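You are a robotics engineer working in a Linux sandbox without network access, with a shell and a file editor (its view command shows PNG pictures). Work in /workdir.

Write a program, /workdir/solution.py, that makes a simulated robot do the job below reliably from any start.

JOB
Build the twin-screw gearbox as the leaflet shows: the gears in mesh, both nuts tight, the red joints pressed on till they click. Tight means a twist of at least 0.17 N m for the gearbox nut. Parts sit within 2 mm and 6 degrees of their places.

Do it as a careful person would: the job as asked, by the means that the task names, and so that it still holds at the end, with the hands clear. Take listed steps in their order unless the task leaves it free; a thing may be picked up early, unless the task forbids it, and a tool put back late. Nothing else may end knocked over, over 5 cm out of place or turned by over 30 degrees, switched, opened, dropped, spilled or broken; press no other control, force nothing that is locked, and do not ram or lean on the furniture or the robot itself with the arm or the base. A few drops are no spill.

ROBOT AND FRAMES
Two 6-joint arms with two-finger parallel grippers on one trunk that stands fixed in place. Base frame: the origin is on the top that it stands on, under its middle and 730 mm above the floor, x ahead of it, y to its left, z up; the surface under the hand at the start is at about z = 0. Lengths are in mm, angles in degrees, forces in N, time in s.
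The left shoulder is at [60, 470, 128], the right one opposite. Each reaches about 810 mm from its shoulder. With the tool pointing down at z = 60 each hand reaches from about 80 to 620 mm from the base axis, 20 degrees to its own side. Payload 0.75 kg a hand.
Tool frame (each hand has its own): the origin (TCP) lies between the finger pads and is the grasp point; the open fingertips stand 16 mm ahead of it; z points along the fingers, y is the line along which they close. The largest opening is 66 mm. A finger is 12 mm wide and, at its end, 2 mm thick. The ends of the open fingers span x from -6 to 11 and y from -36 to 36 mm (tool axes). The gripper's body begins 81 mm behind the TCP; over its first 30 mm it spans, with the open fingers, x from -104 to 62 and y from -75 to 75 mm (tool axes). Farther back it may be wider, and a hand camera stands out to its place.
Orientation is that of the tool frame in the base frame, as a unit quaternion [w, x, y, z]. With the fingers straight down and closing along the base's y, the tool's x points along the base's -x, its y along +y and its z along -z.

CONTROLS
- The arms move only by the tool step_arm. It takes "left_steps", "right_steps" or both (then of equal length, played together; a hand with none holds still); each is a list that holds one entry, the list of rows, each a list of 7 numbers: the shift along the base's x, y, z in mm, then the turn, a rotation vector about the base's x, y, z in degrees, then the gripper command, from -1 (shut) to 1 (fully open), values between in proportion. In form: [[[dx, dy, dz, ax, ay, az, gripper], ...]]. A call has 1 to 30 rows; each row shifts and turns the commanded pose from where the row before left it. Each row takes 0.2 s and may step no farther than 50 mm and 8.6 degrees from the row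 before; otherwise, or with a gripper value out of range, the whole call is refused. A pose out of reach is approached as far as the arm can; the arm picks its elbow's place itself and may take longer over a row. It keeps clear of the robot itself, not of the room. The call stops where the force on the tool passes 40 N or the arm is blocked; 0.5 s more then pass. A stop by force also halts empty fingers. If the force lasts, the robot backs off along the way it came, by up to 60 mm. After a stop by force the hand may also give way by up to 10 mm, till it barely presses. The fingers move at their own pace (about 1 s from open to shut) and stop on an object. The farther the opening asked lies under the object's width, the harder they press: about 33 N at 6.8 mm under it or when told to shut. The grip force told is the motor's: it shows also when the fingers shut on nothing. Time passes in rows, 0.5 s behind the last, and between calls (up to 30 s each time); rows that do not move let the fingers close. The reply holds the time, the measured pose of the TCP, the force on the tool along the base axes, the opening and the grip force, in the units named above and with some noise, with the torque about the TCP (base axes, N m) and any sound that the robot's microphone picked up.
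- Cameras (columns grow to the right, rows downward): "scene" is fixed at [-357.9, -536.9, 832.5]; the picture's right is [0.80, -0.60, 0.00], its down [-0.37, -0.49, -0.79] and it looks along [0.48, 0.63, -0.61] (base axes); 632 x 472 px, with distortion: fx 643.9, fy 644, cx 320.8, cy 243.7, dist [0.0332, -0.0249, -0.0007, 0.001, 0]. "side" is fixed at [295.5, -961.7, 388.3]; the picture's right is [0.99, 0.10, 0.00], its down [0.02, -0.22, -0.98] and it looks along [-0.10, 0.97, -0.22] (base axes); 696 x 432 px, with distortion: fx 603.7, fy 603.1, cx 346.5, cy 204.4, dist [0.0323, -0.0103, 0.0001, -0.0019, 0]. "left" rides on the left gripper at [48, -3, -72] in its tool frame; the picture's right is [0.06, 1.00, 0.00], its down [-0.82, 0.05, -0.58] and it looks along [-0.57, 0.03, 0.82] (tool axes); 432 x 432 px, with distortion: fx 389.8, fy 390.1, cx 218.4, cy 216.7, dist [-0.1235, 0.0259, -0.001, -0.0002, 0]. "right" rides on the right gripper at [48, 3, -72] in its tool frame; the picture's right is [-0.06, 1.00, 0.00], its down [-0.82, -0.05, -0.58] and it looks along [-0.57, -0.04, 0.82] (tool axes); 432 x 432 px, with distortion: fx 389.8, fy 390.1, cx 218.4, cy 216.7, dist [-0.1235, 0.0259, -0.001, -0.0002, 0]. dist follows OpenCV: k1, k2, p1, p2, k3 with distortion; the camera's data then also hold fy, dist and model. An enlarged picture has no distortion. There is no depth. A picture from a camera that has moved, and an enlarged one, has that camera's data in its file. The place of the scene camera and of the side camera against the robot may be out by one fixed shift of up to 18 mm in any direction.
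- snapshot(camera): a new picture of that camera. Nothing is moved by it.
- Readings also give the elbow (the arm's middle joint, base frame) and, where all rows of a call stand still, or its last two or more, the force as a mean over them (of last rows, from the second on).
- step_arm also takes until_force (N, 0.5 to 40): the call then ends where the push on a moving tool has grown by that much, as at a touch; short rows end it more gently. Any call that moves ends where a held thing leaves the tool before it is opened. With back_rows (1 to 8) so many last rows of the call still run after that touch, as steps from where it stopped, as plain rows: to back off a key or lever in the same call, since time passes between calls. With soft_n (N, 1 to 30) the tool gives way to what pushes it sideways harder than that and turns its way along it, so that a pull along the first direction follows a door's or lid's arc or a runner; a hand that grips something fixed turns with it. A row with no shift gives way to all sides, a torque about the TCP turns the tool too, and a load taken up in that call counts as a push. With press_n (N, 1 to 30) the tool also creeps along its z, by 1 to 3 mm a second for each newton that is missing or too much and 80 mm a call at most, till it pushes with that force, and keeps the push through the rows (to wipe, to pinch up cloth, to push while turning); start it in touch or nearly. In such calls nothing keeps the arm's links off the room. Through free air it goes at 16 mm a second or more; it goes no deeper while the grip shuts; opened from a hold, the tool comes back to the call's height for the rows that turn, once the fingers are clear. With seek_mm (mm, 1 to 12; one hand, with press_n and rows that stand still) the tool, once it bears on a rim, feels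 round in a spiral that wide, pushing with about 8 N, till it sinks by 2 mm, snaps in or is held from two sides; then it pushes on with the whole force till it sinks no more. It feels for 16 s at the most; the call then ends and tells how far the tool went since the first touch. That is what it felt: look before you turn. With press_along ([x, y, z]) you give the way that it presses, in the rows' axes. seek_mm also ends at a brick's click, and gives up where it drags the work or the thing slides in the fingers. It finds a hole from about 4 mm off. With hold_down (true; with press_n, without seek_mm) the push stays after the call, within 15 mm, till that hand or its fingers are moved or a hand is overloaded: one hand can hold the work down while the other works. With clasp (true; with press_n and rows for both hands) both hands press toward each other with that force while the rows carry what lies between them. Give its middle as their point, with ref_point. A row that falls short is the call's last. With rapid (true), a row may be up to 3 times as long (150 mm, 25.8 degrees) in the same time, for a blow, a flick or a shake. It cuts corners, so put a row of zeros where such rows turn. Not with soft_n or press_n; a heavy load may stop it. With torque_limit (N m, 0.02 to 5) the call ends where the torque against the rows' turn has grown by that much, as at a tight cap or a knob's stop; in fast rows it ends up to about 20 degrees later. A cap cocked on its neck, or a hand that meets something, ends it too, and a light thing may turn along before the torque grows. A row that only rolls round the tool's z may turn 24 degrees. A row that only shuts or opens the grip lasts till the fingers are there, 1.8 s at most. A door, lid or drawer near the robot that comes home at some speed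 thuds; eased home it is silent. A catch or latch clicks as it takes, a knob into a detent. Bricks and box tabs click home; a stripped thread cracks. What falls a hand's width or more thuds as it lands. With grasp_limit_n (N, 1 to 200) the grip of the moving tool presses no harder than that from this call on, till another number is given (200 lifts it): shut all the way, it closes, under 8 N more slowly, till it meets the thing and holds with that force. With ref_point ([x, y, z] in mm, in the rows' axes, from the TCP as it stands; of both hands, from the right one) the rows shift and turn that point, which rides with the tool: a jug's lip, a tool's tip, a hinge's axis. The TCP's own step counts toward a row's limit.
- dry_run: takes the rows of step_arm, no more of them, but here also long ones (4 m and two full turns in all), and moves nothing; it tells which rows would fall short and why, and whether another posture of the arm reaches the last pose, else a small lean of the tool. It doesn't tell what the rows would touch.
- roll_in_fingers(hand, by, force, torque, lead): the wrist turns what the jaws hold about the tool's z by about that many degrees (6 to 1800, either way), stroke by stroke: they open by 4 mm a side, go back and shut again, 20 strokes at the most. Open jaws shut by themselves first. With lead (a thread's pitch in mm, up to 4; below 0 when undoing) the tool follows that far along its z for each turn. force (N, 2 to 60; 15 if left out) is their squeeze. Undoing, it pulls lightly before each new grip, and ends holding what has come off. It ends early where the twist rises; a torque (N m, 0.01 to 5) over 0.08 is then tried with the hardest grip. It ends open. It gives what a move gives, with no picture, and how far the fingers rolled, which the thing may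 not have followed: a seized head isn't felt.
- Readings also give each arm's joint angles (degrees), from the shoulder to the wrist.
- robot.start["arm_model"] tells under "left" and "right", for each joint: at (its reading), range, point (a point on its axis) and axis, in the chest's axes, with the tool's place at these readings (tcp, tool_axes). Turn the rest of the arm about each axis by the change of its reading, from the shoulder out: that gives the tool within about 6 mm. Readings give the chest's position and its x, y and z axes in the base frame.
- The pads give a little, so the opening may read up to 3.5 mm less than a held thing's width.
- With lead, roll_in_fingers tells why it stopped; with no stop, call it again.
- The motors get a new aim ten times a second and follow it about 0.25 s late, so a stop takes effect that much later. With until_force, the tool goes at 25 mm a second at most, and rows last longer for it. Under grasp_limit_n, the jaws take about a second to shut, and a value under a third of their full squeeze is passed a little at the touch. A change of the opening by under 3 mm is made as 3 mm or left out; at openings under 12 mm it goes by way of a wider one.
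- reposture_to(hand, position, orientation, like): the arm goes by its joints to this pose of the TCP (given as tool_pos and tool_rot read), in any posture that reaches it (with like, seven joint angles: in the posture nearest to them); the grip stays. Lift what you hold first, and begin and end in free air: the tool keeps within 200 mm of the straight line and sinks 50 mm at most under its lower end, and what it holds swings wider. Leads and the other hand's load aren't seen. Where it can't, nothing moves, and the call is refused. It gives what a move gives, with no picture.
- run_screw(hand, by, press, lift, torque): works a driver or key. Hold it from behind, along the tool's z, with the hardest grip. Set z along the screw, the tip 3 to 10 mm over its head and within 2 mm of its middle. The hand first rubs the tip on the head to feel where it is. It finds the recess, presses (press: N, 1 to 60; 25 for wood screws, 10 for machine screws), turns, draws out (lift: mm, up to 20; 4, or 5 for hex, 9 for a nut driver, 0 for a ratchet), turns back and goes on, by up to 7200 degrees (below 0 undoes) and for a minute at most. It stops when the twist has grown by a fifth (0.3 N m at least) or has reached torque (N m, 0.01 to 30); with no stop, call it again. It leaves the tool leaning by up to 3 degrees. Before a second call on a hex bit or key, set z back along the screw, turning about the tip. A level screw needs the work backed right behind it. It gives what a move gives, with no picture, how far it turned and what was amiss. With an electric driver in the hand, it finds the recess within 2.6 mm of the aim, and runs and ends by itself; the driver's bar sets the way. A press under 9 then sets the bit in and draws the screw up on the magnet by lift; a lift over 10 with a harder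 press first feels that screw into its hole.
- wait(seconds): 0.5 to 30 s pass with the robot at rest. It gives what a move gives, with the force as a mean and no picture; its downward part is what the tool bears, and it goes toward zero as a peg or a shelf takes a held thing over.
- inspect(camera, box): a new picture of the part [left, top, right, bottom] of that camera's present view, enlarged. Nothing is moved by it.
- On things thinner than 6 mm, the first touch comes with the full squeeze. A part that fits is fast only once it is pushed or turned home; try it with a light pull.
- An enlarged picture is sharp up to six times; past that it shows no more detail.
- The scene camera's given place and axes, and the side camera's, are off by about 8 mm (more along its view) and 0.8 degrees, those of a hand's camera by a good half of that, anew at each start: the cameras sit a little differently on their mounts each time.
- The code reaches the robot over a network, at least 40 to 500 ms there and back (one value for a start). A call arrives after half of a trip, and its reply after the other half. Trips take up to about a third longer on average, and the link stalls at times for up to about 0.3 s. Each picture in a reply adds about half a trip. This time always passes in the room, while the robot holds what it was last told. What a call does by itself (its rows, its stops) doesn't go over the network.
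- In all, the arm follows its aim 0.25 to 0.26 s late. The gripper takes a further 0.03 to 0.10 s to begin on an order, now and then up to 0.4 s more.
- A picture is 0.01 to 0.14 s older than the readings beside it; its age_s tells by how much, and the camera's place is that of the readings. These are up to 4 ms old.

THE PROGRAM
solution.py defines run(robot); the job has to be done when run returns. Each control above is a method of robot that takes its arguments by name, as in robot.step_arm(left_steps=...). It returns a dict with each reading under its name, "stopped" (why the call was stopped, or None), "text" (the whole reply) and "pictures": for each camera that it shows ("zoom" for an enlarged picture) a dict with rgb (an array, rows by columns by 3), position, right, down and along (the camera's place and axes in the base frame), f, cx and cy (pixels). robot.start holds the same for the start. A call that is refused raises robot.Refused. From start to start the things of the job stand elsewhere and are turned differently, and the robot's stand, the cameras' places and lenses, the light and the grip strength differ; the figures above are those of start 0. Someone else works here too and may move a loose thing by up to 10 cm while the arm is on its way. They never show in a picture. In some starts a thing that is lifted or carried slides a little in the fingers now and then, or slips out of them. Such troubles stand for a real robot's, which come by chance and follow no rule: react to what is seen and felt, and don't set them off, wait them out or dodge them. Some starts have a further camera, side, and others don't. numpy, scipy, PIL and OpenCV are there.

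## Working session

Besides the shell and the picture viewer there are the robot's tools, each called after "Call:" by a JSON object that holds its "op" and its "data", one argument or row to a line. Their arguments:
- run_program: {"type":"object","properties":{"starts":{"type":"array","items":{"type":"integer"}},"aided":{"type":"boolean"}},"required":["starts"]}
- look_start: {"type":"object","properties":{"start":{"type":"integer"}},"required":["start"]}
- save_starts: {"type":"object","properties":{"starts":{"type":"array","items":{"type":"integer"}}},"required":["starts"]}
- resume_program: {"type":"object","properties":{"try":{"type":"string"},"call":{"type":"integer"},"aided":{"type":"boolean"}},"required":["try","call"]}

Start 0 reads:
clock: 0.0
left_tool_pos: [295.4, 426.6, 355.4]
left_tool_rot: [-0.006, 0.0, 1.0, 0.001]
left_contact_force: [-1.2, 0.2, -0.7]
left_ft_torque: [0.0, 0.01, 0.01]
left_gripper_width: 65.9
left_finger_force: 0.0
left_joint angles: [10.4, -17.2, 0.0, 83.1, 0.1, 114.9, 10.3]
left_elbow: [29.0, 476.0, 432.0]
right_tool_pos: [300.7, -470.1, 324.9]
right_tool_rot: [-0.006, 0.0, 1.0, -0.001]
right_contact_force: [-0.4, -0.7, -0.1]
right_ft_torque: [0.03, -0.03, 0.01]
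right_gripper_width: 65.9
right_finger_force: 0.1
right_joint angles: [0.1, -19.1, 0.0, 90.9, -0.1, 108.9, 0.0]
right_elbow: [18.0, -470.0, 430.9]
chest position: [0.1, 0.0, 128.0]
chest axes: [[1.0, 0.0, 0.0], [0.0, 1.0, 0.0], [0.0, 0.0, 1.0]]
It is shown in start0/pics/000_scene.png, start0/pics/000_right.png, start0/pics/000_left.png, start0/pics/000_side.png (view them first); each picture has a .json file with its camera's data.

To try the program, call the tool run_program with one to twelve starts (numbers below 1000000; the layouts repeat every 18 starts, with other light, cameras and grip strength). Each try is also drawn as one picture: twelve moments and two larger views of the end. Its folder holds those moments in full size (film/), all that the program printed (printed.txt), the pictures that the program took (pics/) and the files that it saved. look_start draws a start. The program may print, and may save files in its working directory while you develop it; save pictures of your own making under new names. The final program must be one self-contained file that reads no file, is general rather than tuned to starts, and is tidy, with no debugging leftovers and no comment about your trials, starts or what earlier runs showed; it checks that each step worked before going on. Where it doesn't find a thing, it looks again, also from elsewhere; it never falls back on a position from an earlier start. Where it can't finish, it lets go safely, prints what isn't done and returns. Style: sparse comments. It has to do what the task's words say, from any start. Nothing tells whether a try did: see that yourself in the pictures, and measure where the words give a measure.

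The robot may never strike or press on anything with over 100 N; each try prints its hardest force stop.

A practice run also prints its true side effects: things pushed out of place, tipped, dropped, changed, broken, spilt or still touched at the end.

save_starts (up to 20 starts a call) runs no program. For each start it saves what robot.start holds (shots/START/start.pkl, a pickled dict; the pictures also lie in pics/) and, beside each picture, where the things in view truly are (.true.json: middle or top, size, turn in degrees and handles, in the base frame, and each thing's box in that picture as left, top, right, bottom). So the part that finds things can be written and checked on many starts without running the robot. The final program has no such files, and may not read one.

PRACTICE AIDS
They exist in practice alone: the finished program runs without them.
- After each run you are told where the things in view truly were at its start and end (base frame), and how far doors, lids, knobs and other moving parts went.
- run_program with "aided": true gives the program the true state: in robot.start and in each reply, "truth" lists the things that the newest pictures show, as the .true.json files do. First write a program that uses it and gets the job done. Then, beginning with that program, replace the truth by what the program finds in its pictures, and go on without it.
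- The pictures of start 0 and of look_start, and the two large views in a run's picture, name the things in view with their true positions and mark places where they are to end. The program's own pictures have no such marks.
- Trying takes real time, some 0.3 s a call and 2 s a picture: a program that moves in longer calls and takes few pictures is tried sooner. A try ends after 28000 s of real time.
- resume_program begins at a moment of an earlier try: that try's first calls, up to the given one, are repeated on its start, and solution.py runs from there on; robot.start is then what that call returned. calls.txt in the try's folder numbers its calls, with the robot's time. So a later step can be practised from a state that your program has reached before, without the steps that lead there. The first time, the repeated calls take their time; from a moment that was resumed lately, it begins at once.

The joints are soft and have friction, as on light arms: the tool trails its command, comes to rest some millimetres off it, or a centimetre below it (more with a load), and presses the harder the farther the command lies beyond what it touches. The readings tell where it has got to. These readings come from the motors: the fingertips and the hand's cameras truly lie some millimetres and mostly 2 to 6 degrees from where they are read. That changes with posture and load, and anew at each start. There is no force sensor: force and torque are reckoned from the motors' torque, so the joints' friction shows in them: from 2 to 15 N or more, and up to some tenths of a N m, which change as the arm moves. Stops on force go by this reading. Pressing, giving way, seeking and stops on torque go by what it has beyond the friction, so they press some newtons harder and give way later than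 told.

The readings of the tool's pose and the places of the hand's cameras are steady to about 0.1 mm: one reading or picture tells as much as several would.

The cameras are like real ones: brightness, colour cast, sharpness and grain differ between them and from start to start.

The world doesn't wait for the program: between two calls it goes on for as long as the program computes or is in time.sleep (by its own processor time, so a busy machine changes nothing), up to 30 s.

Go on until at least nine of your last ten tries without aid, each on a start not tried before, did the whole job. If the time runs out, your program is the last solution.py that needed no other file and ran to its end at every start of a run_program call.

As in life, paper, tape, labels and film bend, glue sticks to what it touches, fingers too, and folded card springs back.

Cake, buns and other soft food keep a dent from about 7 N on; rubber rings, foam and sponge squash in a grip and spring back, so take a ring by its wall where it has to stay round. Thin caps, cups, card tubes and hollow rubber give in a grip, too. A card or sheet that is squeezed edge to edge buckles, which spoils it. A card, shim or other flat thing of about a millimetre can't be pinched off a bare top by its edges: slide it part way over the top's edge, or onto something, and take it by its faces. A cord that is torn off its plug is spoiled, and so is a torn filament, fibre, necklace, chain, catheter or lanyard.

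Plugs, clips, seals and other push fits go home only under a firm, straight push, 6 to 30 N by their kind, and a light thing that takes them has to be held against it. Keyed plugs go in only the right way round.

```bash
cd /workdir; ls -laR . | head -60; cat start0/pics/*.json; nproc; free -g; python3 -c "import cv2, numpy, scipy; print(cv2.__version__, numpy.__version__, scipy.__version__)"; python3 --version
```

```text
.:
total 16
drwxr-xr-x  4 agent agent 4096 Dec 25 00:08 .
drwxr-xr-x 22 root  root  4096 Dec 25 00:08 ..
drwxr-xr-x  2 agent agent 4096 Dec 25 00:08 pics
drwxr-xr-x  3 agent agent 4096 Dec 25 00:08 start0

./pics:
total 8
drwxr-xr-x 2 agent agent 4096 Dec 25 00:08 .
drwxr-xr-x 4 agent agent 4096 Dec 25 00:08 ..

./start0:
total 12
drwxr-xr-x 3 agent agent 4096 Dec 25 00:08 .
drwxr-xr-x 4 agent agent 4096 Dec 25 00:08 ..
drwxr-xr-x 2 agent agent 4096 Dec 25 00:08 pics

./start0/pics:
total 1448
drwxr-xr-x 2 agent agent   4096 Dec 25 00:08 .
drwxr-xr-x 3 agent agent   4096 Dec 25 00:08 ..
-rw-r--r-- 1 agent agent    273 Jan  1  1970 000_left.json
-rw-r--r-- 1 agent agent 255421 Jan  1  1970 000_left.png
-rw-r--r-- 1 agent agent    275 Jan  1  1970 000_right.json
-rw-r--r-- 1 agent agent 247558 Jan  1  1970 000_right.png
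-rw-r--r-- 1 agent agent    275 Jan  1  1970 000_scene.json
-rw-r--r-- 1 agent agent 459227 Jan  1  1970 000_scene.png
-rw-r--r-- 1 agent agent    274 Jan  1  1970 000_side.json
-rw-r--r-- 1 agent agent 486232 Jan  1  1970 000_side.png
{"position": [249.2, 423.7, 427.8], "right": [-0.0591, 0.9982, 0.0022], "down": [0.8244, 0.0476, 0.564], "along": [0.5629, 0.0351, -0.8257], "f": 389.8, "cx": 218.4, "cy": 216.7, "fy": 390.1, "dist": [-0.1235, 0.0259, -0.001, -0.0002, 0], "model": "radial", "age_s": 0.066}{"position": [254.4, -467.7, 397.3], "right": [0.0605, 0.9982, -0.0033], "down": [0.8248, -0.048, 0.5633], "along": [0.5621, -0.0369, -0.8262], "f": 389.8, "cx": 218.4, "cy": 216.7, "fy": 390.1, "dist": [-0.1235, 0.0259, -0.001, -0.0002, 0], "model": "radial", "age_s": 0.07}{"position": [-357.9, -536.9, 832.5], "right": [0.8001, -0.5999, 0.0], "down": [-0.3661, -0.4883, -0.7921], "along": [0.4752, 0.6338, -0.6103], "f": 643.9, "cx": 320.8, "cy": 243.7, "fy": 644.0, "dist": [0.0332, -0.0249, -0.0007, 0.001, 0], "model": "radial", "age_s": 0.087}{"position": [295.5, -961.7, 388.3], "right": [0.9946, 0.1037, 0.0], "down": [0.0229, -0.2195, -0.9753], "along": [-0.1012, 0.9701, -0.2207], "f": 603.7, "cx": 346.5, "cy": 204.4, "fy": 603.1, "dist": [0.0323, -0.0103, 0.0001, -0.0019, 0], "model": "radial", "age_s": 0.081}2
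               total        used        free      shared  buff/cache   available
Mem:               3           0           3           0           0           3
Swap:              0           0           0
4.12.0 2.3.5 1.16.1
Python 3.13.15
```

View /workdir/start0/pics/000_scene.png

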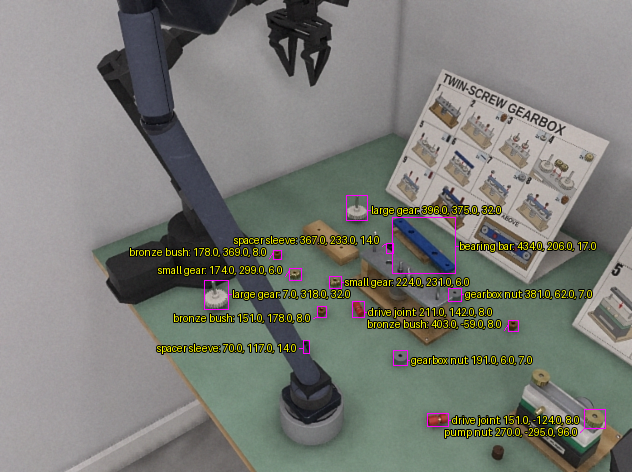

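View /workdir/start0/pics/000_right.png

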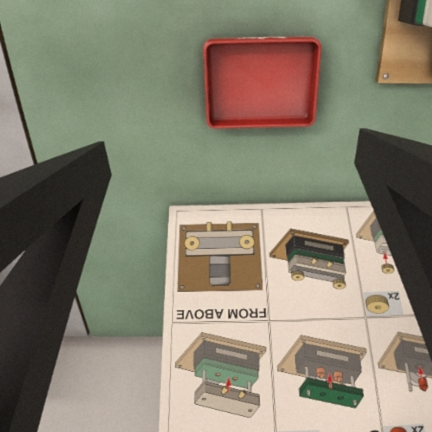

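View /workdir/start0/pics/000_left.png

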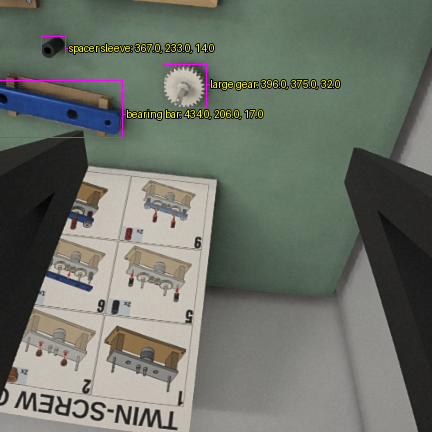

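View /workdir/start0/pics/000_side.png

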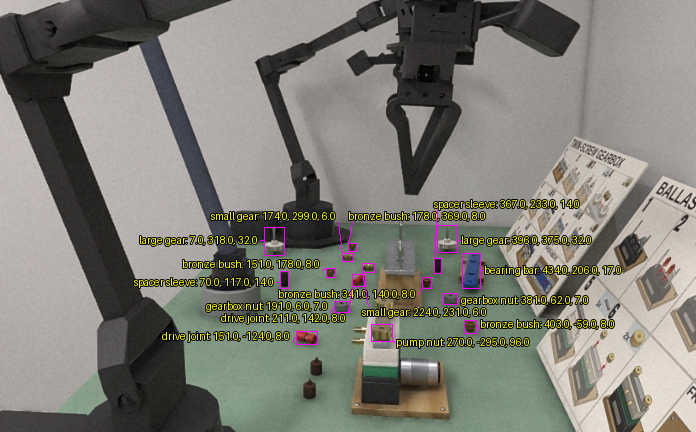

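Call:
{"op": "save_starts", "data": {
  "starts": [0,1,2,3,4,5,6,7,8,9,10,11,12,13,14,15,16,17]
}}

```text
shots/0: start.pkl, pics/000_scene.true.json, pics/000_right.true.json, pics/000_left.true.json, pics/000_side.true.json
shots/1: start.pkl, pics/000_scene.true.json, pics/000_right.true.json, pics/000_left.true.json, pics/000_side.true.json
shots/2: start.pkl, pics/000_scene.true.json, pics/000_right.true.json, pics/000_left.true.json, pics/000_side.true.json
shots/3: start.pkl, pics/000_scene.true.json, pics/000_right.true.json, pics/000_left.true.json, pics/000_side.true.json
shots/4: start.pkl, pics/000_scene.true.json, pics/000_right.true.json, pics/000_left.true.json, pics/000_side.true.json
shots/5: start.pkl, pics/000_scene.true.json, pics/000_right.true.json, pics/000_left.true.json, pics/000_side.true.json
shots/6: start.pkl, pics/000_scene.true.json, pics/000_right.true.json, pics/000_left.true.json, pics/000_side.true.json
shots/7: start.pkl, pics/000_scene.true.json, pics/000_right.true.json, pics/000_left.true.json, pics/000_side.true.json
shots/8: start.pkl, pics/000_scene.true.json, pics/000_right.true.json, pics/000_left.true.json, pics/000_side.true.json
shots/9: start.pkl, pics/000_scene.true.json, pics/000_right.true.json, pics/000_left.true.json, pics/000_side.true.json
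shots/10: start.pkl, pics/000_scene.true.json, pics/000_right.true.json, pics/000_left.true.json, pics/000_side.true.json
shots/11: start.pkl, pics/000_scene.true.json, pics/000_right.true.json, pics/000_left.true.json, pics/000_side.true.json
shots/12: start.pkl, pics/000_scene.true.json, pics/000_right.true.json, pics/000_left.true.json, pics/000_side.true.json
shots/13: start.pkl, pics/000_scene.true.json, pics/000_right.true.json, pics/000_left.true.json, pics/000_side.true.json
shots/14: start.pkl, pics/000_scene.true.json, pics/000_right.true.json, pics/000_left.true.json, pics/000_side.true.json
shots/15: start.pkl, pics/000_scene.true.json, pics/000_right.true.json, pics/000_left.true.json, pics/000_side.true.json
shots/16: start.pkl, pics/000_scene.true.json, pics/000_right.true.json, pics/000_left.true.json, pics/000_side.true.json
shots/17: start.pkl, pics/000_scene.true.json, pics/000_right.true.json, pics/000_left.true.json, pics/000_side.true.json
```

```bash
cd /workdir; ls shots/0 shots/0/pics; cat shots/0/pics/000_scene.true.json; echo; python3 -c "
import pickle
s=pickle.load(open('shots/0/start.pkl','rb'))
for k,v in s.items():
    if k=='pictures':
        for c,p in v.items(): print(c,{a:(b if a!='rgb' else b.shape) for a,b in p.items()})
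    else: print(k,repr(v))
"
```

```text
shots/0:
pics
start.pkl

shots/0/pics:
000_left.json
000_left.png
000_left.true.json
000_right.json
000_right.png
000_right.true.json
000_scene.json
000_scene.png
000_scene.true.json
000_side.json
000_side.png
000_side.true.json
{"time_s": 0.0, "things": [{"name": "bronze bush", "centre": [151.0, 178.0, 8.0], "size": [17.0, 17.0, 15.0], "yaw": -98.0, "tilt": 0, "foot_top_z": [0.0, 15.0], "box": [317, 306, 326, 317]}, {"name": "bronze bush", "centre": [178.0, 369.0, 8.0], "size": [17.0, 17.0, 15.0], "yaw": -99.0, "tilt": 0, "foot_top_z": [0.0, 15.0], "box": [273, 250, 281, 259]}, {"name": "bronze bush", "centre": [403.0, -59.0, 8.0], "size": [17.0, 17.0, 15.0], "yaw": 109.0, "tilt": 0, "foot_top_z": [0.0, 15.0], "box": [508, 320, 518, 331]}, {"name": "bronze bush", "centre": [341.0, 140.0, 8.0], "size": [17.0, 17.0, 15.0], "yaw": 62.0, "tilt": 0, "foot_top_z": [0.0, 15.0]}, {"name": "large gear", "centre": [7.0, 318.0, 32.0], "size": [45.0, 45.0, 64.0], "yaw": 69.0, "tilt": 0, "foot_top_z": [0.0, 64.0], "box": [204, 280, 228, 309]}, {"name": "small gear", "centre": [224.0, 231.0, 6.0], "size": [24.0, 23.0, 11.0], "yaw": 165.0, "tilt": 0, "foot_top_z": [0.0, 11.0], "box": [329, 276, 341, 288]}, {"name": "spacer sleeve", "centre": [70.0, 117.0, 14.0], "size": [15.0, 15.0, 28.0], "yaw": -158.0, "tilt": 0, "foot_top_z": [0.0, 28.0], "box": [303, 340, 309, 353]}, {"name": "large gear", "centre": [396.0, 375.0, 32.0], "size": [45.0, 45.0, 64.0], "yaw": -164.0, "tilt": 0, "foot_top_z": [0.0, 64.0], "box": [346, 195, 367, 220]}, {"name": "small gear", "centre": [174.0, 299.0, 6.0], "size": [24.0, 23.0, 11.0], "yaw": -115.0, "tilt": 0, "foot_top_z": [0.0, 11.0], "box": [289, 268, 301, 280]}, {"name": "spacer sleeve", "centre": [367.0, 233.0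, 14.0], "size": [15.0, 15.0, 28.0], "yaw": -91.0, "tilt": 0, "foot_top_z": [0.0, 28.0], "box": [386, 243, 393, 253]}, {"name": "bearing bar", "centre": [434.0, 206.0, 17.0], "size": [194.0, 26.0, 8.0], "yaw": -99.0, "tilt": 0, "foot_top_z": [13.0, 21.0], "box": [392, 217, 455, 273]}, {"name": "gearbox nut", "centre": [191.0, 6.0, 7.0], "size": [25.0, 25.0, 13.0], "yaw": -36.0, "tilt": 0, "foot_top_z": [0.0, 13.0], "box": [393, 350, 407, 365]}, {"name": "drive joint", "centre": [211.0, 142.0, 8.0], "size": [15.0, 15.0, 30.0], "yaw": -110.0, "tilt": 90, "foot_top_z": [0.0, 15.0], "box": [352, 301, 364, 317]}, {"name": "gearbox nut", "centre": [381.0, 62.0, 7.0], "size": [25.0, 25.0, 13.0], "yaw": -121.0, "tilt": 0, "foot_top_z": [0.0, 13.0], "box": [448, 288, 461, 301]}, {"name": "drive joint", "centre": [151.0, -124.0, 8.0], "size": [15.0, 15.0, 30.0], "yaw": -24.0, "tilt": 90, "foot_top_z": [0.0, 15.0], "box": [427, 413, 448, 426]}, {"name": "pump nut", "centre": [270.0, -295.0, 96.0], "size": [25.0, 25.0, 13.0], "yaw": -90.0, "tilt": 0, "foot_top_z": [90.0, 103.0], "box": [584, 409, 605, 428]}]}
stopped None
text 'clock: 0.0\nleft_tool_pos: [295.4, 426.6, 355.4]\nleft_tool_rot: [-0.006, 0.0, 1.0, 0.001]\nleft_contact_force: [-1.2, 0.2, -0.7]\nleft_ft_torque: [0.0, 0.01, 0.01]\nleft_gripper_width: 65.9\nleft_finger_force: 0.0\nleft_joint angles: [10.4, -17.2, 0.0, 83.1, 0.1, 114.9, 10.3]\nleft_elbow: [29.0, 476.0, 432.0]\nright_tool_pos: [300.7, -470.1, 324.9]\nright_tool_rot: [-0.006, 0.0, 1.0, -0.001]\nright_contact_force: [-0.4, -0.7, -0.1]\nright_ft_torque: [0.03, -0.03, 0.01]\nright_gripper_width: 65.9\nright_finger_force: 0.1\nright_joint angles: [0.1, -19.1, 0.0, 90.9, -0.1, 108.9, 0.0]\nright_elbow: [18.0, -470.0, 430.9]\nchest position: [0.1, 0.0, 128.0]\nchest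 axes: [[1.0, 0.0, 0.0], [0.0, 1.0, 0.0], [0.0, 0.0, 1.0]]'
clock 0.0
left_tool_pos [295.4, 426.6, 355.4]
left_tool_rot [-0.006, 0.0, 1.0, 0.001]
left_contact_force [-1.2, 0.2, -0.7]
left_ft_torque [0.0, 0.01, 0.01]
left_gripper_width 65.9
left_finger_force 0.0
left_joint angles [10.4, -17.2, 0.0, 83.1, 0.1, 114.9, 10.3]
left_elbow [29.0, 476.0, 432.0]
right_tool_pos [300.7, -470.1, 324.9]
right_tool_rot [-0.006, 0.0, 1.0, -0.001]
right_contact_force [-0.4, -0.7, -0.1]
right_ft_torque [0.03, -0.03, 0.01]
right_gripper_width 65.9
right_finger_force 0.1
right_joint angles [0.1, -19.1, 0.0, 90.9, -0.1, 108.9, 0.0]
right_elbow [18.0, -470.0, 430.9]
chest position [0.1, 0.0, 128.0]
chest axes [[1.0, 0.0, 0.0], [0.0, 1.0, 0.0], [0.0, 0.0, 1.0]]
scene {'position': array([-357.9, -536.9,  832.5]), 'right': array([ 0.8001, -0.5999,  0.    ]), 'down': array([-0.3661, -0.4883, -0.7921]), 'along': array([ 0.4752,  0.6338, -0.6103]), 'f': 643.9, 'cx': 320.8, 'cy': 243.7, 'fy': 644.0, 'dist': array([ 0.0332, -0.0249, -0.0007,  0.001 ,  0.    ]), 'model': 'radial', 'age_s': 0.087, 'rgb': (472, 632, 3)}
right {'position': array([ 254.4, -467.7,  397.3]), 'right': array([ 0.0605,  0.9982, -0.0033]), 'down': array([ 0.8248, -0.048 ,  0.5633]), 'along': array([ 0.5621, -0.0369, -0.8262]), 'f': 389.8, 'cx': 218.4, 'cy': 216.7, 'fy': 390.1, 'dist': array([-0.1235,  0.0259, -0.001 , -0.0002,  0.    ]), 'model': 'radial', 'age_s': 0.07, 'rgb': (432, 432, 3)}
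left {'position': array([249.2, 423.7, 427.8]), 'right': array([-0.0591,  0.9982,  0.0022]), 'down': array([0.8244, 0.0476, 0.564 ]), 'along': array([ 0.5629,  0.0351, -0.8257]), 'f': 389.8, 'cx': 218.4, 'cy': 216.7, 'fy': 390.1, 'dist': array([-0.1235,  0.0259, -0.001 , -0.0002,  0.    ]), 'model': 'radial', 'age_s': 0.066, 'rgb': (432, 432, 3)}
side {'position': array([ 295.5, -961.7,  388.3]), 'right': array([0.9946, 0.1037, 0.    ]), 'down': array([ 0.0229, -0.2195, -0.9753]), 'along': array([-0.1012,  0.9701, -0.2207]), 'f': 603.7, 'cx': 346.5, 'cy': 204.4, 'fy': 603.1, 'dist': array([ 0.0323, -0.0103,  0.0001, -0.0019,  0.    ]), 'model': 'radial', 'age_s': 0.081, 'rgb': (432, 696, 3)}
arm_model {'left': {'at': [10.37, -17.22, 0.0, 83.05, 0.07, 114.88, 10.34], 'range': [[-175.0, 175.0], [-104.0, 70.0], [0.0, 0.0], [2.0, 178.0], [-175.0, 175.0], [-105.0, 126.0], [-175.0, 175.0]], 'point': [[60.0, 470.0, -48.0], [60.0, 470.0, 0.0], [60.0, 470.0, 0.0], [28.6, 475.7, 304.2], [208.1, 442.9, 386.1], [297.8, 426.5, 427.0], [296.5, 426.6, 322.3]], 'axis': [[0.0, 0.0, -1.0], [0.1799, 0.9837, 0.0], [0.0, 0.0, 0.0], [0.1799, 0.9837, 0.0], [-0.8975, 0.1641, -0.4094], [0.1804, 0.9836, -0.0011], [0.0124, -0.0012, 0.9999]], 'slides': [False, False, False, False, False, False, False], 'tcp': [295.4, 426.7, 227.3], 'tool_axes': [[-0.9999, 0.0001, 0.0117], [0.0001, 1.0, 0.0012], [-0.0117, 0.0012, -0.9999]]}, 'right': {'at': [0.08, -19.08, 0.0, 90.89, -0.13, 108.92, 0.02], 'range': [[-175.0, 175.0], [-104.0, 70.0], [0.0, 0.0], [2.0, 178.0], [-175.0, 175.0], [-105.0, 126.0], [-175.0, 175.0]], 'point': [[60.0, -470.0, -48.0], [60.0, -470.0, 0.0], [60.0, -470.0, 0.0], [18.2, -470.1, 303.0], [208.2, -469.8, 365.4], [303.2, -469.6, 396.6], [301.9, -469.9, 291.9]], 'axis': [[0.0, 0.0, 1.0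], [-0.0015, 1.0, 0.0], [0.0, 0.0, 0.0], [-0.0015, 1.0, 0.0], [0.9501, 0.0014, 0.312], [-0.0008, 1.0, -0.0022], [-0.0129, -0.0022, -0.9999]], 'slides': [False, False, False, False, False, False, False], 'tcp': [300.8, -470.1, 196.9], 'tool_axes': [[-0.9999, 0.0005, 0.0121], [0.0004, 1.0, -0.0022], [-0.0121, -0.0022, -0.9999]]}}
```

```bash
cd /workdir; cat > show_truth.py <<'E'
import json,glob,pickle,sys
for s in range(18):
    st=pickle.load(open(f'shots/{s}/start.pkl','rb'))
    th={}
    for f in glob.glob(f'shots/{s}/pics/*.true.json'):
        for t in json.load(open(f))['things']:
            th[(t['name'],tuple(t['centre']))]=t
    print('START',s,list(st['pictures']),st['left_tool_pos'],st['right_tool_pos'],st['chest position'], st['pictures']['scene']['position'], st['pictures']['scene']['rgb'].shape, st['pictures']['left']['rgb'].shape,st['pictures']['left']['f'])
    print('   '+'; '.join(f"{k[0]} {[int(c) for c in k[1]]} y{int(t['yaw'])} t{t['tilt']}" for k,t in sorted(th.items())))
E
python3 show_truth.py
python3 -c "
from PIL import Image
ims=[Image.open(f'shots/{s}/pics/000_scene.png') for s in range(18)]
for k in range(3):
    W=Image.new('RGB',(700*3,500*2))
    for i in range(6): W.paste(ims[k*6+i],(700*(i%3),500*(i//3)))
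    W.save(f'pics/m_scene{k}.png')
"
```

```text
START 0 ['scene', 'right', 'left', 'side'] [295.4, 426.6, 355.4] [300.7, -470.1, 324.9] [0.1, 0.0, 128.0] [-357.9 -536.9  832.5] (472, 632, 3) (432, 432, 3) 389.8
   bearing bar [434, 206, 17] y-99 t0; bronze bush [151, 178, 8] y-98 t0; bronze bush [178, 369, 8] y-99 t0; bronze bush [341, 140, 8] y62 t0; bronze bush [403, -59, 8] y109 t0; drive joint [151, -124, 8] y-24 t90; drive joint [211, 142, 8] y-110 t90; gearbox nut [191, 6, 7] y-36 t0; gearbox nut [381, 62, 7] y-121 t0; large gear [7, 318, 32] y69 t0; large gear [396, 375, 32] y-164 t0; pump nut [270, -295, 96] y-90 t0; small gear [174, 299, 6] y-115 t0; small gear [224, 231, 6] y165 t0; spacer sleeve [70, 117, 14] y-158 t0; spacer sleeve [367, 233, 14] y-91 t0
START 1 ['scene', 'right', 'left', 'side'] [408.7, 398.2, 266.1] [284.1, -49.5, 264.4] [-0.1, -0.2, 127.9] [ 466.6 -504.2  629.2] (472, 632, 3) (432, 432, 3) 389.8
   bearing bar [424, 156, 17] y-84 t0; bronze bush [23, 254, 8] y-171 t0; bronze bush [221, -2, 8] y-154 t0; bronze bush [249, -139, 8] y26 t0; bronze bush [265, -80, 8] y167 t0; drive joint [176, -6, 8] y141 t90; drive joint [433, -41, 8] y-109 t90; gearbox nut [200, 218, 7] y161 t0; gearbox nut [380, -33, 7] y-172 t0; large gear [341, 453, 32] y-178 t0; large gear [395, 312, 32] y149 t0; pump nut [270, -205, 96] y-90 t0; small gear [193, 456, 6] y-70 t0; small gear [371, 37, 6] y-50 t0; spacer sleeve [360, 185, 14] y-112 t0; spacer sleeve [435, 454, 14] y56 t0
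START 2 ['scene', 'right', 'left', 'side'] [327.0, 260.9, 266.3] [286.6, -33.1, 264.2] [0.2, 0.1, 128.1] [-212.  -447.1  588. ] (472, 632, 3) (432, 432, 3) 389.8
   bearing bar [394, 127, 17] y-84 t0; bronze bush [130, 310, 8] y51 t0; bronze bush [173, -132, 8] y120 t0; bronze bush [246, -27, 8] y112 t0; bronze bush [294, -100, 8] y151 t0; drive joint [170, -66, 8] y19 t90; drive joint [314, 291, 8] y-85 t90; gearbox nut [119, -57, 7] y-112 t0; gearbox nut [327, -27, 7] y169 t0; large gear [169, 25, 32] y-22 t0; large gear [291, 185, 32] y-138 t0; pump nut [220, -205, 96] y-90 t0; small gear [83, 176, 6] y57 t0; small gear [135, 207, 6] y104 t0; spacer sleeve [352, 325, 14] y-152 t0; spacer sleeve [393, 346, 14] y-111 t0
START 3 ['scene', 'right', 'left', 'side'] [312.3, 165.5, 265.1] [338.8, -99.8, 264.0] [0.0, 0.0, 128.0] [ 100.2 -407.8  831.4] (472, 632, 3) (432, 432, 3) 389.8
   bearing bar [375, 39, 17] y-93 t0; bronze bush [141, 60, 8] y99 t0; bronze bush [336, -175, 8] y-101 t0; bronze bush [379, -142, 8] y-10 t0; bronze bush [412, 190, 8] y151 t0; drive joint [96, -2, 8] y50 t90; drive joint [234, -66, 7] y-133 t90; gearbox nut [177, -188, 7] y77 t0; gearbox nut [177, -79, 7] y-139 t0; large gear [202, 412, 32] y20 t0; large gear [344, 282, 32] y73 t0; pump nut [220, -255, 96] y-90 t0; small gear [88, 160, 6] y120 t0; small gear [131, 273, 6] y-56 t0; spacer sleeve [298, 11, 14] y7 t0; spacer sleeve [307, 109, 14] y-43 t0
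START 4 ['scene', 'right', 'left', 'side'] [341.3, 240.4, 265.2] [279.0, -75.6, 290.2] [-0.0, 0.1, 128.0] [ 390.9 -551.2  618.3] (472, 632, 3) (432, 432, 3) 389.8
   bearing bar [465, 88, 17] y-90 t0; bronze bush [208, 46, 8] y-175 t0; bronze bush [410, 130, 8] y33 t0; bronze bush [425, -39, 8] y142 t0; bronze bush [466, -79, 8] y-163 t0; drive joint [118, -4, 8] y-53 t90; drive joint [177, 2, 8] y5 t90; gear holder [340, 285, 10] y-90 t0; gearbox nut [252, -12, 7] y24 t0; gearbox nut [320, -119, 7] y-103 t0; large gear [259, 312, 32] y-177 t0; large gear [522, 373, 32] y-153 t0; small gear [187, 170, 6] y-147 t0; small gear [278, 80, 6] y15 t0; spacer sleeve [207, 113, 14] y-50 t0; spacer sleeve [425, 16, 14] y123 t0
START 5 ['scene', 'right', 'left', 'side'] [361.0, 305.4, 265.6] [300.5, -469.4, 325.3] [-0.0, 0.1, 128.0] [ -93.2 -600.3  826.6] (472, 632, 3) (432, 432, 3) 389.8
   bearing bar [461, 143, 17] y-84 t0; bronze bush [267, 154, 8] y-108 t0; bronze bush [321, -184, 8] y-14 t0; bronze bush [401, 207, 8] y173 t0; bronze bush [421, 4, 8] y-21 t0; drive joint [199, -82, 8] y139 t90; drive joint [274, 109, 8] y-124 t90; gear holder [340, 285, 10] y-90 t0; gearbox nut [222, -130, 7] y-135 t0; gearbox nut [434, -59, 7] y-177 t0; large gear [114, 346, 32] y-60 t0; large gear [317, 431, 32] y-134 t0; small gear [217, 250, 6] y-127 t0; small gear [253, 15, 6] y66 t0; spacer sleeve [221, 182, 14] y15 t0; spacer sleeve [547, 375, 14] y-70 t0
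START 6 ['scene', 'right', 'left', 'side'] [308.0, 173.3, 265.1] [284.2, -51.6, 264.1] [0.0, 0.1, 128.0] [ 609.5 -259.8  853.1] (472, 632, 3) (432, 432, 3) 389.8
   bearing bar [459, 48, 17] y-83 t0; bronze bush [266, 21, 8] y-7 t0; bronze bush [312, -87, 8] y-3 t0; bronze bush [346, -122, 8] y-77 t0; bronze bush [430, 175, 8] y118 t0; drive joint [198, 44, 8] y56 t90; drive joint [479, -130, 8] y27 t90; gearbox nut [231, 203, 7] y37 t0; gearbox nut [271, -159, 7] y12 t0; large gear [89, 247, 32] y3 t0; large gear [369, 379, 27] y111 t36; pump nut [320, -255, 96] y-90 t0; small gear [262, 151, 6] y71 t0; small gear [432, 216, 6] y103 t0; spacer sleeve [211, 148, 14] y-178 t0; spacer sleeve [457, 269, 14] y-111 t0
START 7 ['scene', 'right', 'left', 'side'] [288.6, 303.0, 333.8] [300.6, -469.9, 324.7] [-0.2, -0.0, 128.0] [-126.6 -397.1  956.7] (472, 632, 3) (432, 432, 3) 389.8
   bearing bar [465, 54, 17] y-91 t0; bronze bush [201, 31, 8] y89 t0; bronze bush [248, 56, 8] y-107 t0; bronze bush [400, 243, 8] y70 t0; bronze bush [450, -72, 8] y-165 t0; drive joint [225, 230, 8] y126 t90; drive joint [486, -134, 8] y65 t90; gearbox nut [138, 53, 7] y83 t0; gearbox nut [405, 36, 7] y117 t0; large gear [408, 303, 32] y71 t0; large gear [489, 213, 32] y76 t0; pump nut [320, -345, 96] y-90 t0; small gear [258, 157, 6] y105 t0; small gear [337, 412, 6] y179 t0; spacer sleeve [429, 368, 14] y155 t0; spacer sleeve [506, 330, 14] y155 t0
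START 8 ['scene', 'right', 'left', 'side'] [313.5, 277.1, 265.8] [300.5, -469.7, 325.3] [0.0, -0.1, 128.0] [-161.1 -530.7  922.1] (472, 632, 3) (432, 432, 3) 389.8
   bar rest [326, 240, 7] y-95 t0; bearing bar [324, 220, 17] y-95 t0; bronze bush [81, 264, 8] y131 t0; bronze bush [90, -83, 8] y74 t0; bronze bush [302, 404, 8] y53 t0; bronze bush [339, -73, 8] y-69 t0; drive joint [197, -117, 8] y-168 t90; drive joint [372, -19, 8] y145 t90; gearbox nut [95, -9, 7] y56 t0; gearbox nut [127, 109, 7] y65 t0; large gear [-41, 254, 32] y-174 t0; large gear [174, 326, 27] y-72 t36; small gear [258, 478, 6] y-48 t0; small gear [405, 380, 6] y-146 t0; spacer sleeve [164, 175, 14] y-3 t0; spacer sleeve [237, 433, 14] y98 t0
START 9 ['scene', 'right', 'left', 'side'] [290.3, 402.6, 350.7] [300.5, -470.2, 324.7] [-0.1, 0.0, 128.0] [ -81.6 -449.8  948.4] (472, 632, 3) (432, 432, 3) 389.8
   bearing bar [472, 76, 17] y-82 t0; bronze bush [166, 95, 8] y-20 t0; bronze bush [187, 293, 8] y3 t0; bronze bush [389, -106, 8] y33 t0; bronze bush [466, 225, 8] y-170 t0; drive joint [255, -163, 8] y125 t90; drive joint [404, 56, 8] y13 t90; gearbox nut [395, 122, 7] y-178 t0; gearbox nut [424, -205, 7] y-148 t0; large gear [238, 160, 32] y-108 t0; large gear [353, 438, 32] y104 t0; pump nut [320, -345, 96] y-90 t0; small gear [150, 333, 6] y-144 t0; small gear [413, 232, 6] y-46 t0; spacer sleeve [222, 240, 14] y121 t0; spacer sleeve [471, 354, 14] y-98 t0
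START 10 ['scene', 'right', 'left', 'side'] [282.2, 213.5, 302.6] [282.3, -62.5, 264.6] [-0.1, 0.1, 128.2] [ 661.6 -218.3  835.6] (472, 632, 3) (432, 432, 3) 389.8
   bearing bar [462, 92, 17] y-102 t0; bronze bush [88, 174, 8] y174 t0; bronze bush [242, -77, 8] y153 t0; bronze bush [390, 188, 8] y-51 t0; bronze bush [420, -54, 8] y131 t0; drive joint [236, 145, 8] y36 t90; drive joint [415, -150, 8] y111 t90; gearbox nut [147, -8, 7] y-142 t0; gearbox nut [177, 107, 7] y-11 t0; large gear [313, 413, 32] y49 t0; large gear [321, 191, 27] y-156 t36; pump nut [320, -255, 96] y-90 t0; small gear [429, 285, 6] y165 t0; small gear [473, 335, 6] y13 t0; spacer sleeve [444, 222, 14] y-40 t0; spacer sleeve [498, 231, 14] y-22 t0
START 11 ['scene', 'right', 'left', 'side'] [259.5, 361.5, 370.4] [300.9, -470.2, 325.2] [0.0, 0.1, 128.0] [-344.  -521.2  799.5] (472, 632, 3) (432, 432, 3) 389.8
   bearing bar [453, 72, 17] y-98 t0; bronze bush [111, 97, 8] y-121 t0; bronze bush [231, -72, 8] y-62 t0; bronze bush [263, -14, 8] y5 t0; bronze bush [450, -93, 8] y99 t0; drive joint [305, 183, 8] y-146 t90; drive joint [395, 105, 8] y73 t90; gearbox nut [247, 59, 7] y167 t0; gearbox nut [424, -183, 7] y-79 t0; large gear [237, 162, 32] y-122 t0; large gear [412, 352, 32] y-34 t0; pump nut [320, -345, 96] y-90 t0; small gear [218, -9, 6] y62 t0; small gear [418, 207, 6] y3 t0; spacer sleeve [145, 230, 14] y98 t0; spacer sleeve [230, 240, 14] y83 t0
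START 12 ['scene', 'right', 'left', 'side'] [363.6, 327.2, 292.8] [285.3, -42.8, 264.0] [0.0, -0.0, 128.0] [-157.5  466.3  902.2] (472, 632, 3) (432, 432, 3) 389.8
   bearing bar [434, 84, 17] y-88 t0; bronze bush [167, 292, 8] y69 t0; bronze bush [243, 171, 8] y167 t0; bronze bush [430, 324, 8] y-122 t0; bronze bush [480, 9, 8] y-106 t0; drive joint [183, 143, 8] y13 t90; drive joint [445, -77, 8] y-119 t90; gearbox nut [156, -79, 7] y67 t0; gearbox nut [452, -141, 7] y68 t0; large gear [64, 156, 32] y-63 t0; large gear [352, -103, 32] y67 t0; pump nut [320, -255, 96] y-90 t0; small gear [406, 231, 6] y24 t0; small gear [508, 413, 6] y160 t0; spacer sleeve [149, 101, 14] y101 t0; spacer sleeve [272, 77, 14] y108 t0
START 13 ['scene', 'right', 'left', 'side'] [318.3, 405.8, 308.5] [300.7, -469.8, 324.5] [0.1, 0.0, 127.9] [-159.3 -571.   824.8] (472, 632, 3) (432, 432, 3) 389.8
   bearing bar [453, 203, 17] y-93 t0; bronze bush [134, 45, 8] y-125 t0; bronze bush [410, -96, 8] y-168 t0; bronze bush [485, 401, 8] y-20 t0; bronze bush [504, 113, 8] y158 t0; drive joint [434, 56, 8] y-29 t90; drive joint [509, 58, 8] y90 t90; gearbox nut [249, 62, 7] y30 t0; gearbox nut [449, -159, 7] y-93 t0; large gear [146, 135, 32] y62 t0; large gear [363, 482, 32] y17 t0; pump nut [320, -295, 96] y-90 t0; small gear [212, 141, 6] y163 t0; small gear [383, 230, 6] y-144 t0; spacer sleeve [170, 210, 14] y130 t0; spacer sleeve [221, 265, 14] y-50 t0
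START 14 ['scene', 'right', 'left', 'side'] [318.3, 315.1, 332.1] [300.7, -470.3, 324.9] [-0.0, 0.0, 127.8] [-179.  -511.5  895.2] (472, 632, 3) (432, 432, 3) 389.8
   bearing bar [477, -24, 17] y-83 t0; bronze bush [92, -75, 8] y-12 t0; bronze bush [311, -174, 8] y-127 t0; bronze bush [405, 67, 8] y75 t0; bronze bush [508, 201, 8] y-121 t0; drive joint [195, 55, 8] y138 t90; drive joint [259, 121, 8] y3 t90; gearbox nut [260, 13, 7] y11 t0; gearbox nut [285, 68, 7] y-35 t0; large gear [142, 252, 32] y171 t0; large gear [488, 345, 32] y-27 t0; pump nut [320, -345, 96] y-90 t0; small gear [252, 361, 6] y-34 t0; small gear [425, 212, 6] y-147 t0; spacer sleeve [76, 182, 14] y-117 t0; spacer sleeve [286, 424, 14] y157 t0
START 15 ['scene', 'right', 'left', 'side'] [365.1, 444.5, 291.3] [301.0, -470.6, 325.1] [0.1, 0.0, 128.0] [ -74.  -564.7  875.6] (472, 632, 3) (432, 432, 3) 389.8
   bearing bar [489, 138, 17] y-100 t0; bronze bush [163, 27, 8] y30 t0; bronze bush [398, 198, 8] y-28 t0; bronze bush [422, 16, 8] y136 t0; bronze bush [453, 270, 8] y-17 t0; drive joint [110, 40, 8] y-86 t90; drive joint [224, -49, 8] y97 t90; gearbox nut [220, 37, 7] y52 t0; gearbox nut [473, -43, 7] y-50 t0; large gear [174, 384, 32] y130 t0; large gear [393, 92, 32] y15 t0; pump nut [320, -345, 96] y-90 t0; small gear [94, 139, 6] y16 t0; small gear [456, 325, 6] y-23 t0; spacer sleeve [120, 304, 14] y-54 t0; spacer sleeve [516, 291, 14] y130 t0
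START 16 ['scene', 'right', 'left', 'side'] [287.7, 392.9, 327.0] [300.7, -470.2, 324.7] [0.2, 0.1, 128.0] [ -72.7 -453.5 1016.6] (472, 632, 3) (432, 432, 3) 389.8
   beacon mast [372, -607, 31] y-90 t0; bearing bar [430, 217, 17] y-91 t0; bronze bush [220, 391, 8] y-128 t0; bronze bush [238, 165, 8] y53 t0; bronze bush [386, 127, 8] y-120 t0; bronze bush [482, 318, 8] y87 t0; drive joint [234, 36, 8] y100 t90; drive joint [318, 86, 8] y86 t90; gearbox nut [231, 243, 7] y135 t0; gearbox nut [430, 52, 7] y-19 t0; large gear [164, 586, 32] y74 t0; large gear [493, 598, 32] y-84 t0; small gear [207, 495, 6] y87 t0; small gear [470, 463, 6] y116 t0; spacer sleeve [211, 310, 14] y-149 t0; spacer sleeve [260, 367, 14] y-125 t0
START 17 ['scene', 'right', 'left', 'side'] [279.1, 217.5, 302.1] [287.9, -28.7, 266.3] [-0.1, 0.0, 128.0] [  83.5 -406.1  884.5] (472, 632, 3) (432, 432, 3) 389.8
   bearing bar [460, 90, 17] y-90 t0; bronze bush [139, 86, 8] y-59 t0; bronze bush [253, 68, 8] y-41 t0; bronze bush [262, 169, 8] y-53 t0; bronze bush [528, -56, 8] y69 t0; drive joint [324, -116, 8] y-168 t90; drive joint [337, -66, 7] y-74 t90; gearbox nut [401, 145, 7] y78 t0; gearbox nut [459, -209, 7] y-156 t0; large gear [262, 239, 32] y-59 t0; large gear [509, 397, 32] y-126 t0; pump nut [320, -255, 96] y-90 t0; small gear [147, 34, 6] y8 t0; small gear [204, 60, 6] y-89 t0; spacer sleeve [195, 323, 14] y-94 t0; spacer sleeve [487, -52, 14] y-27 t0
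```

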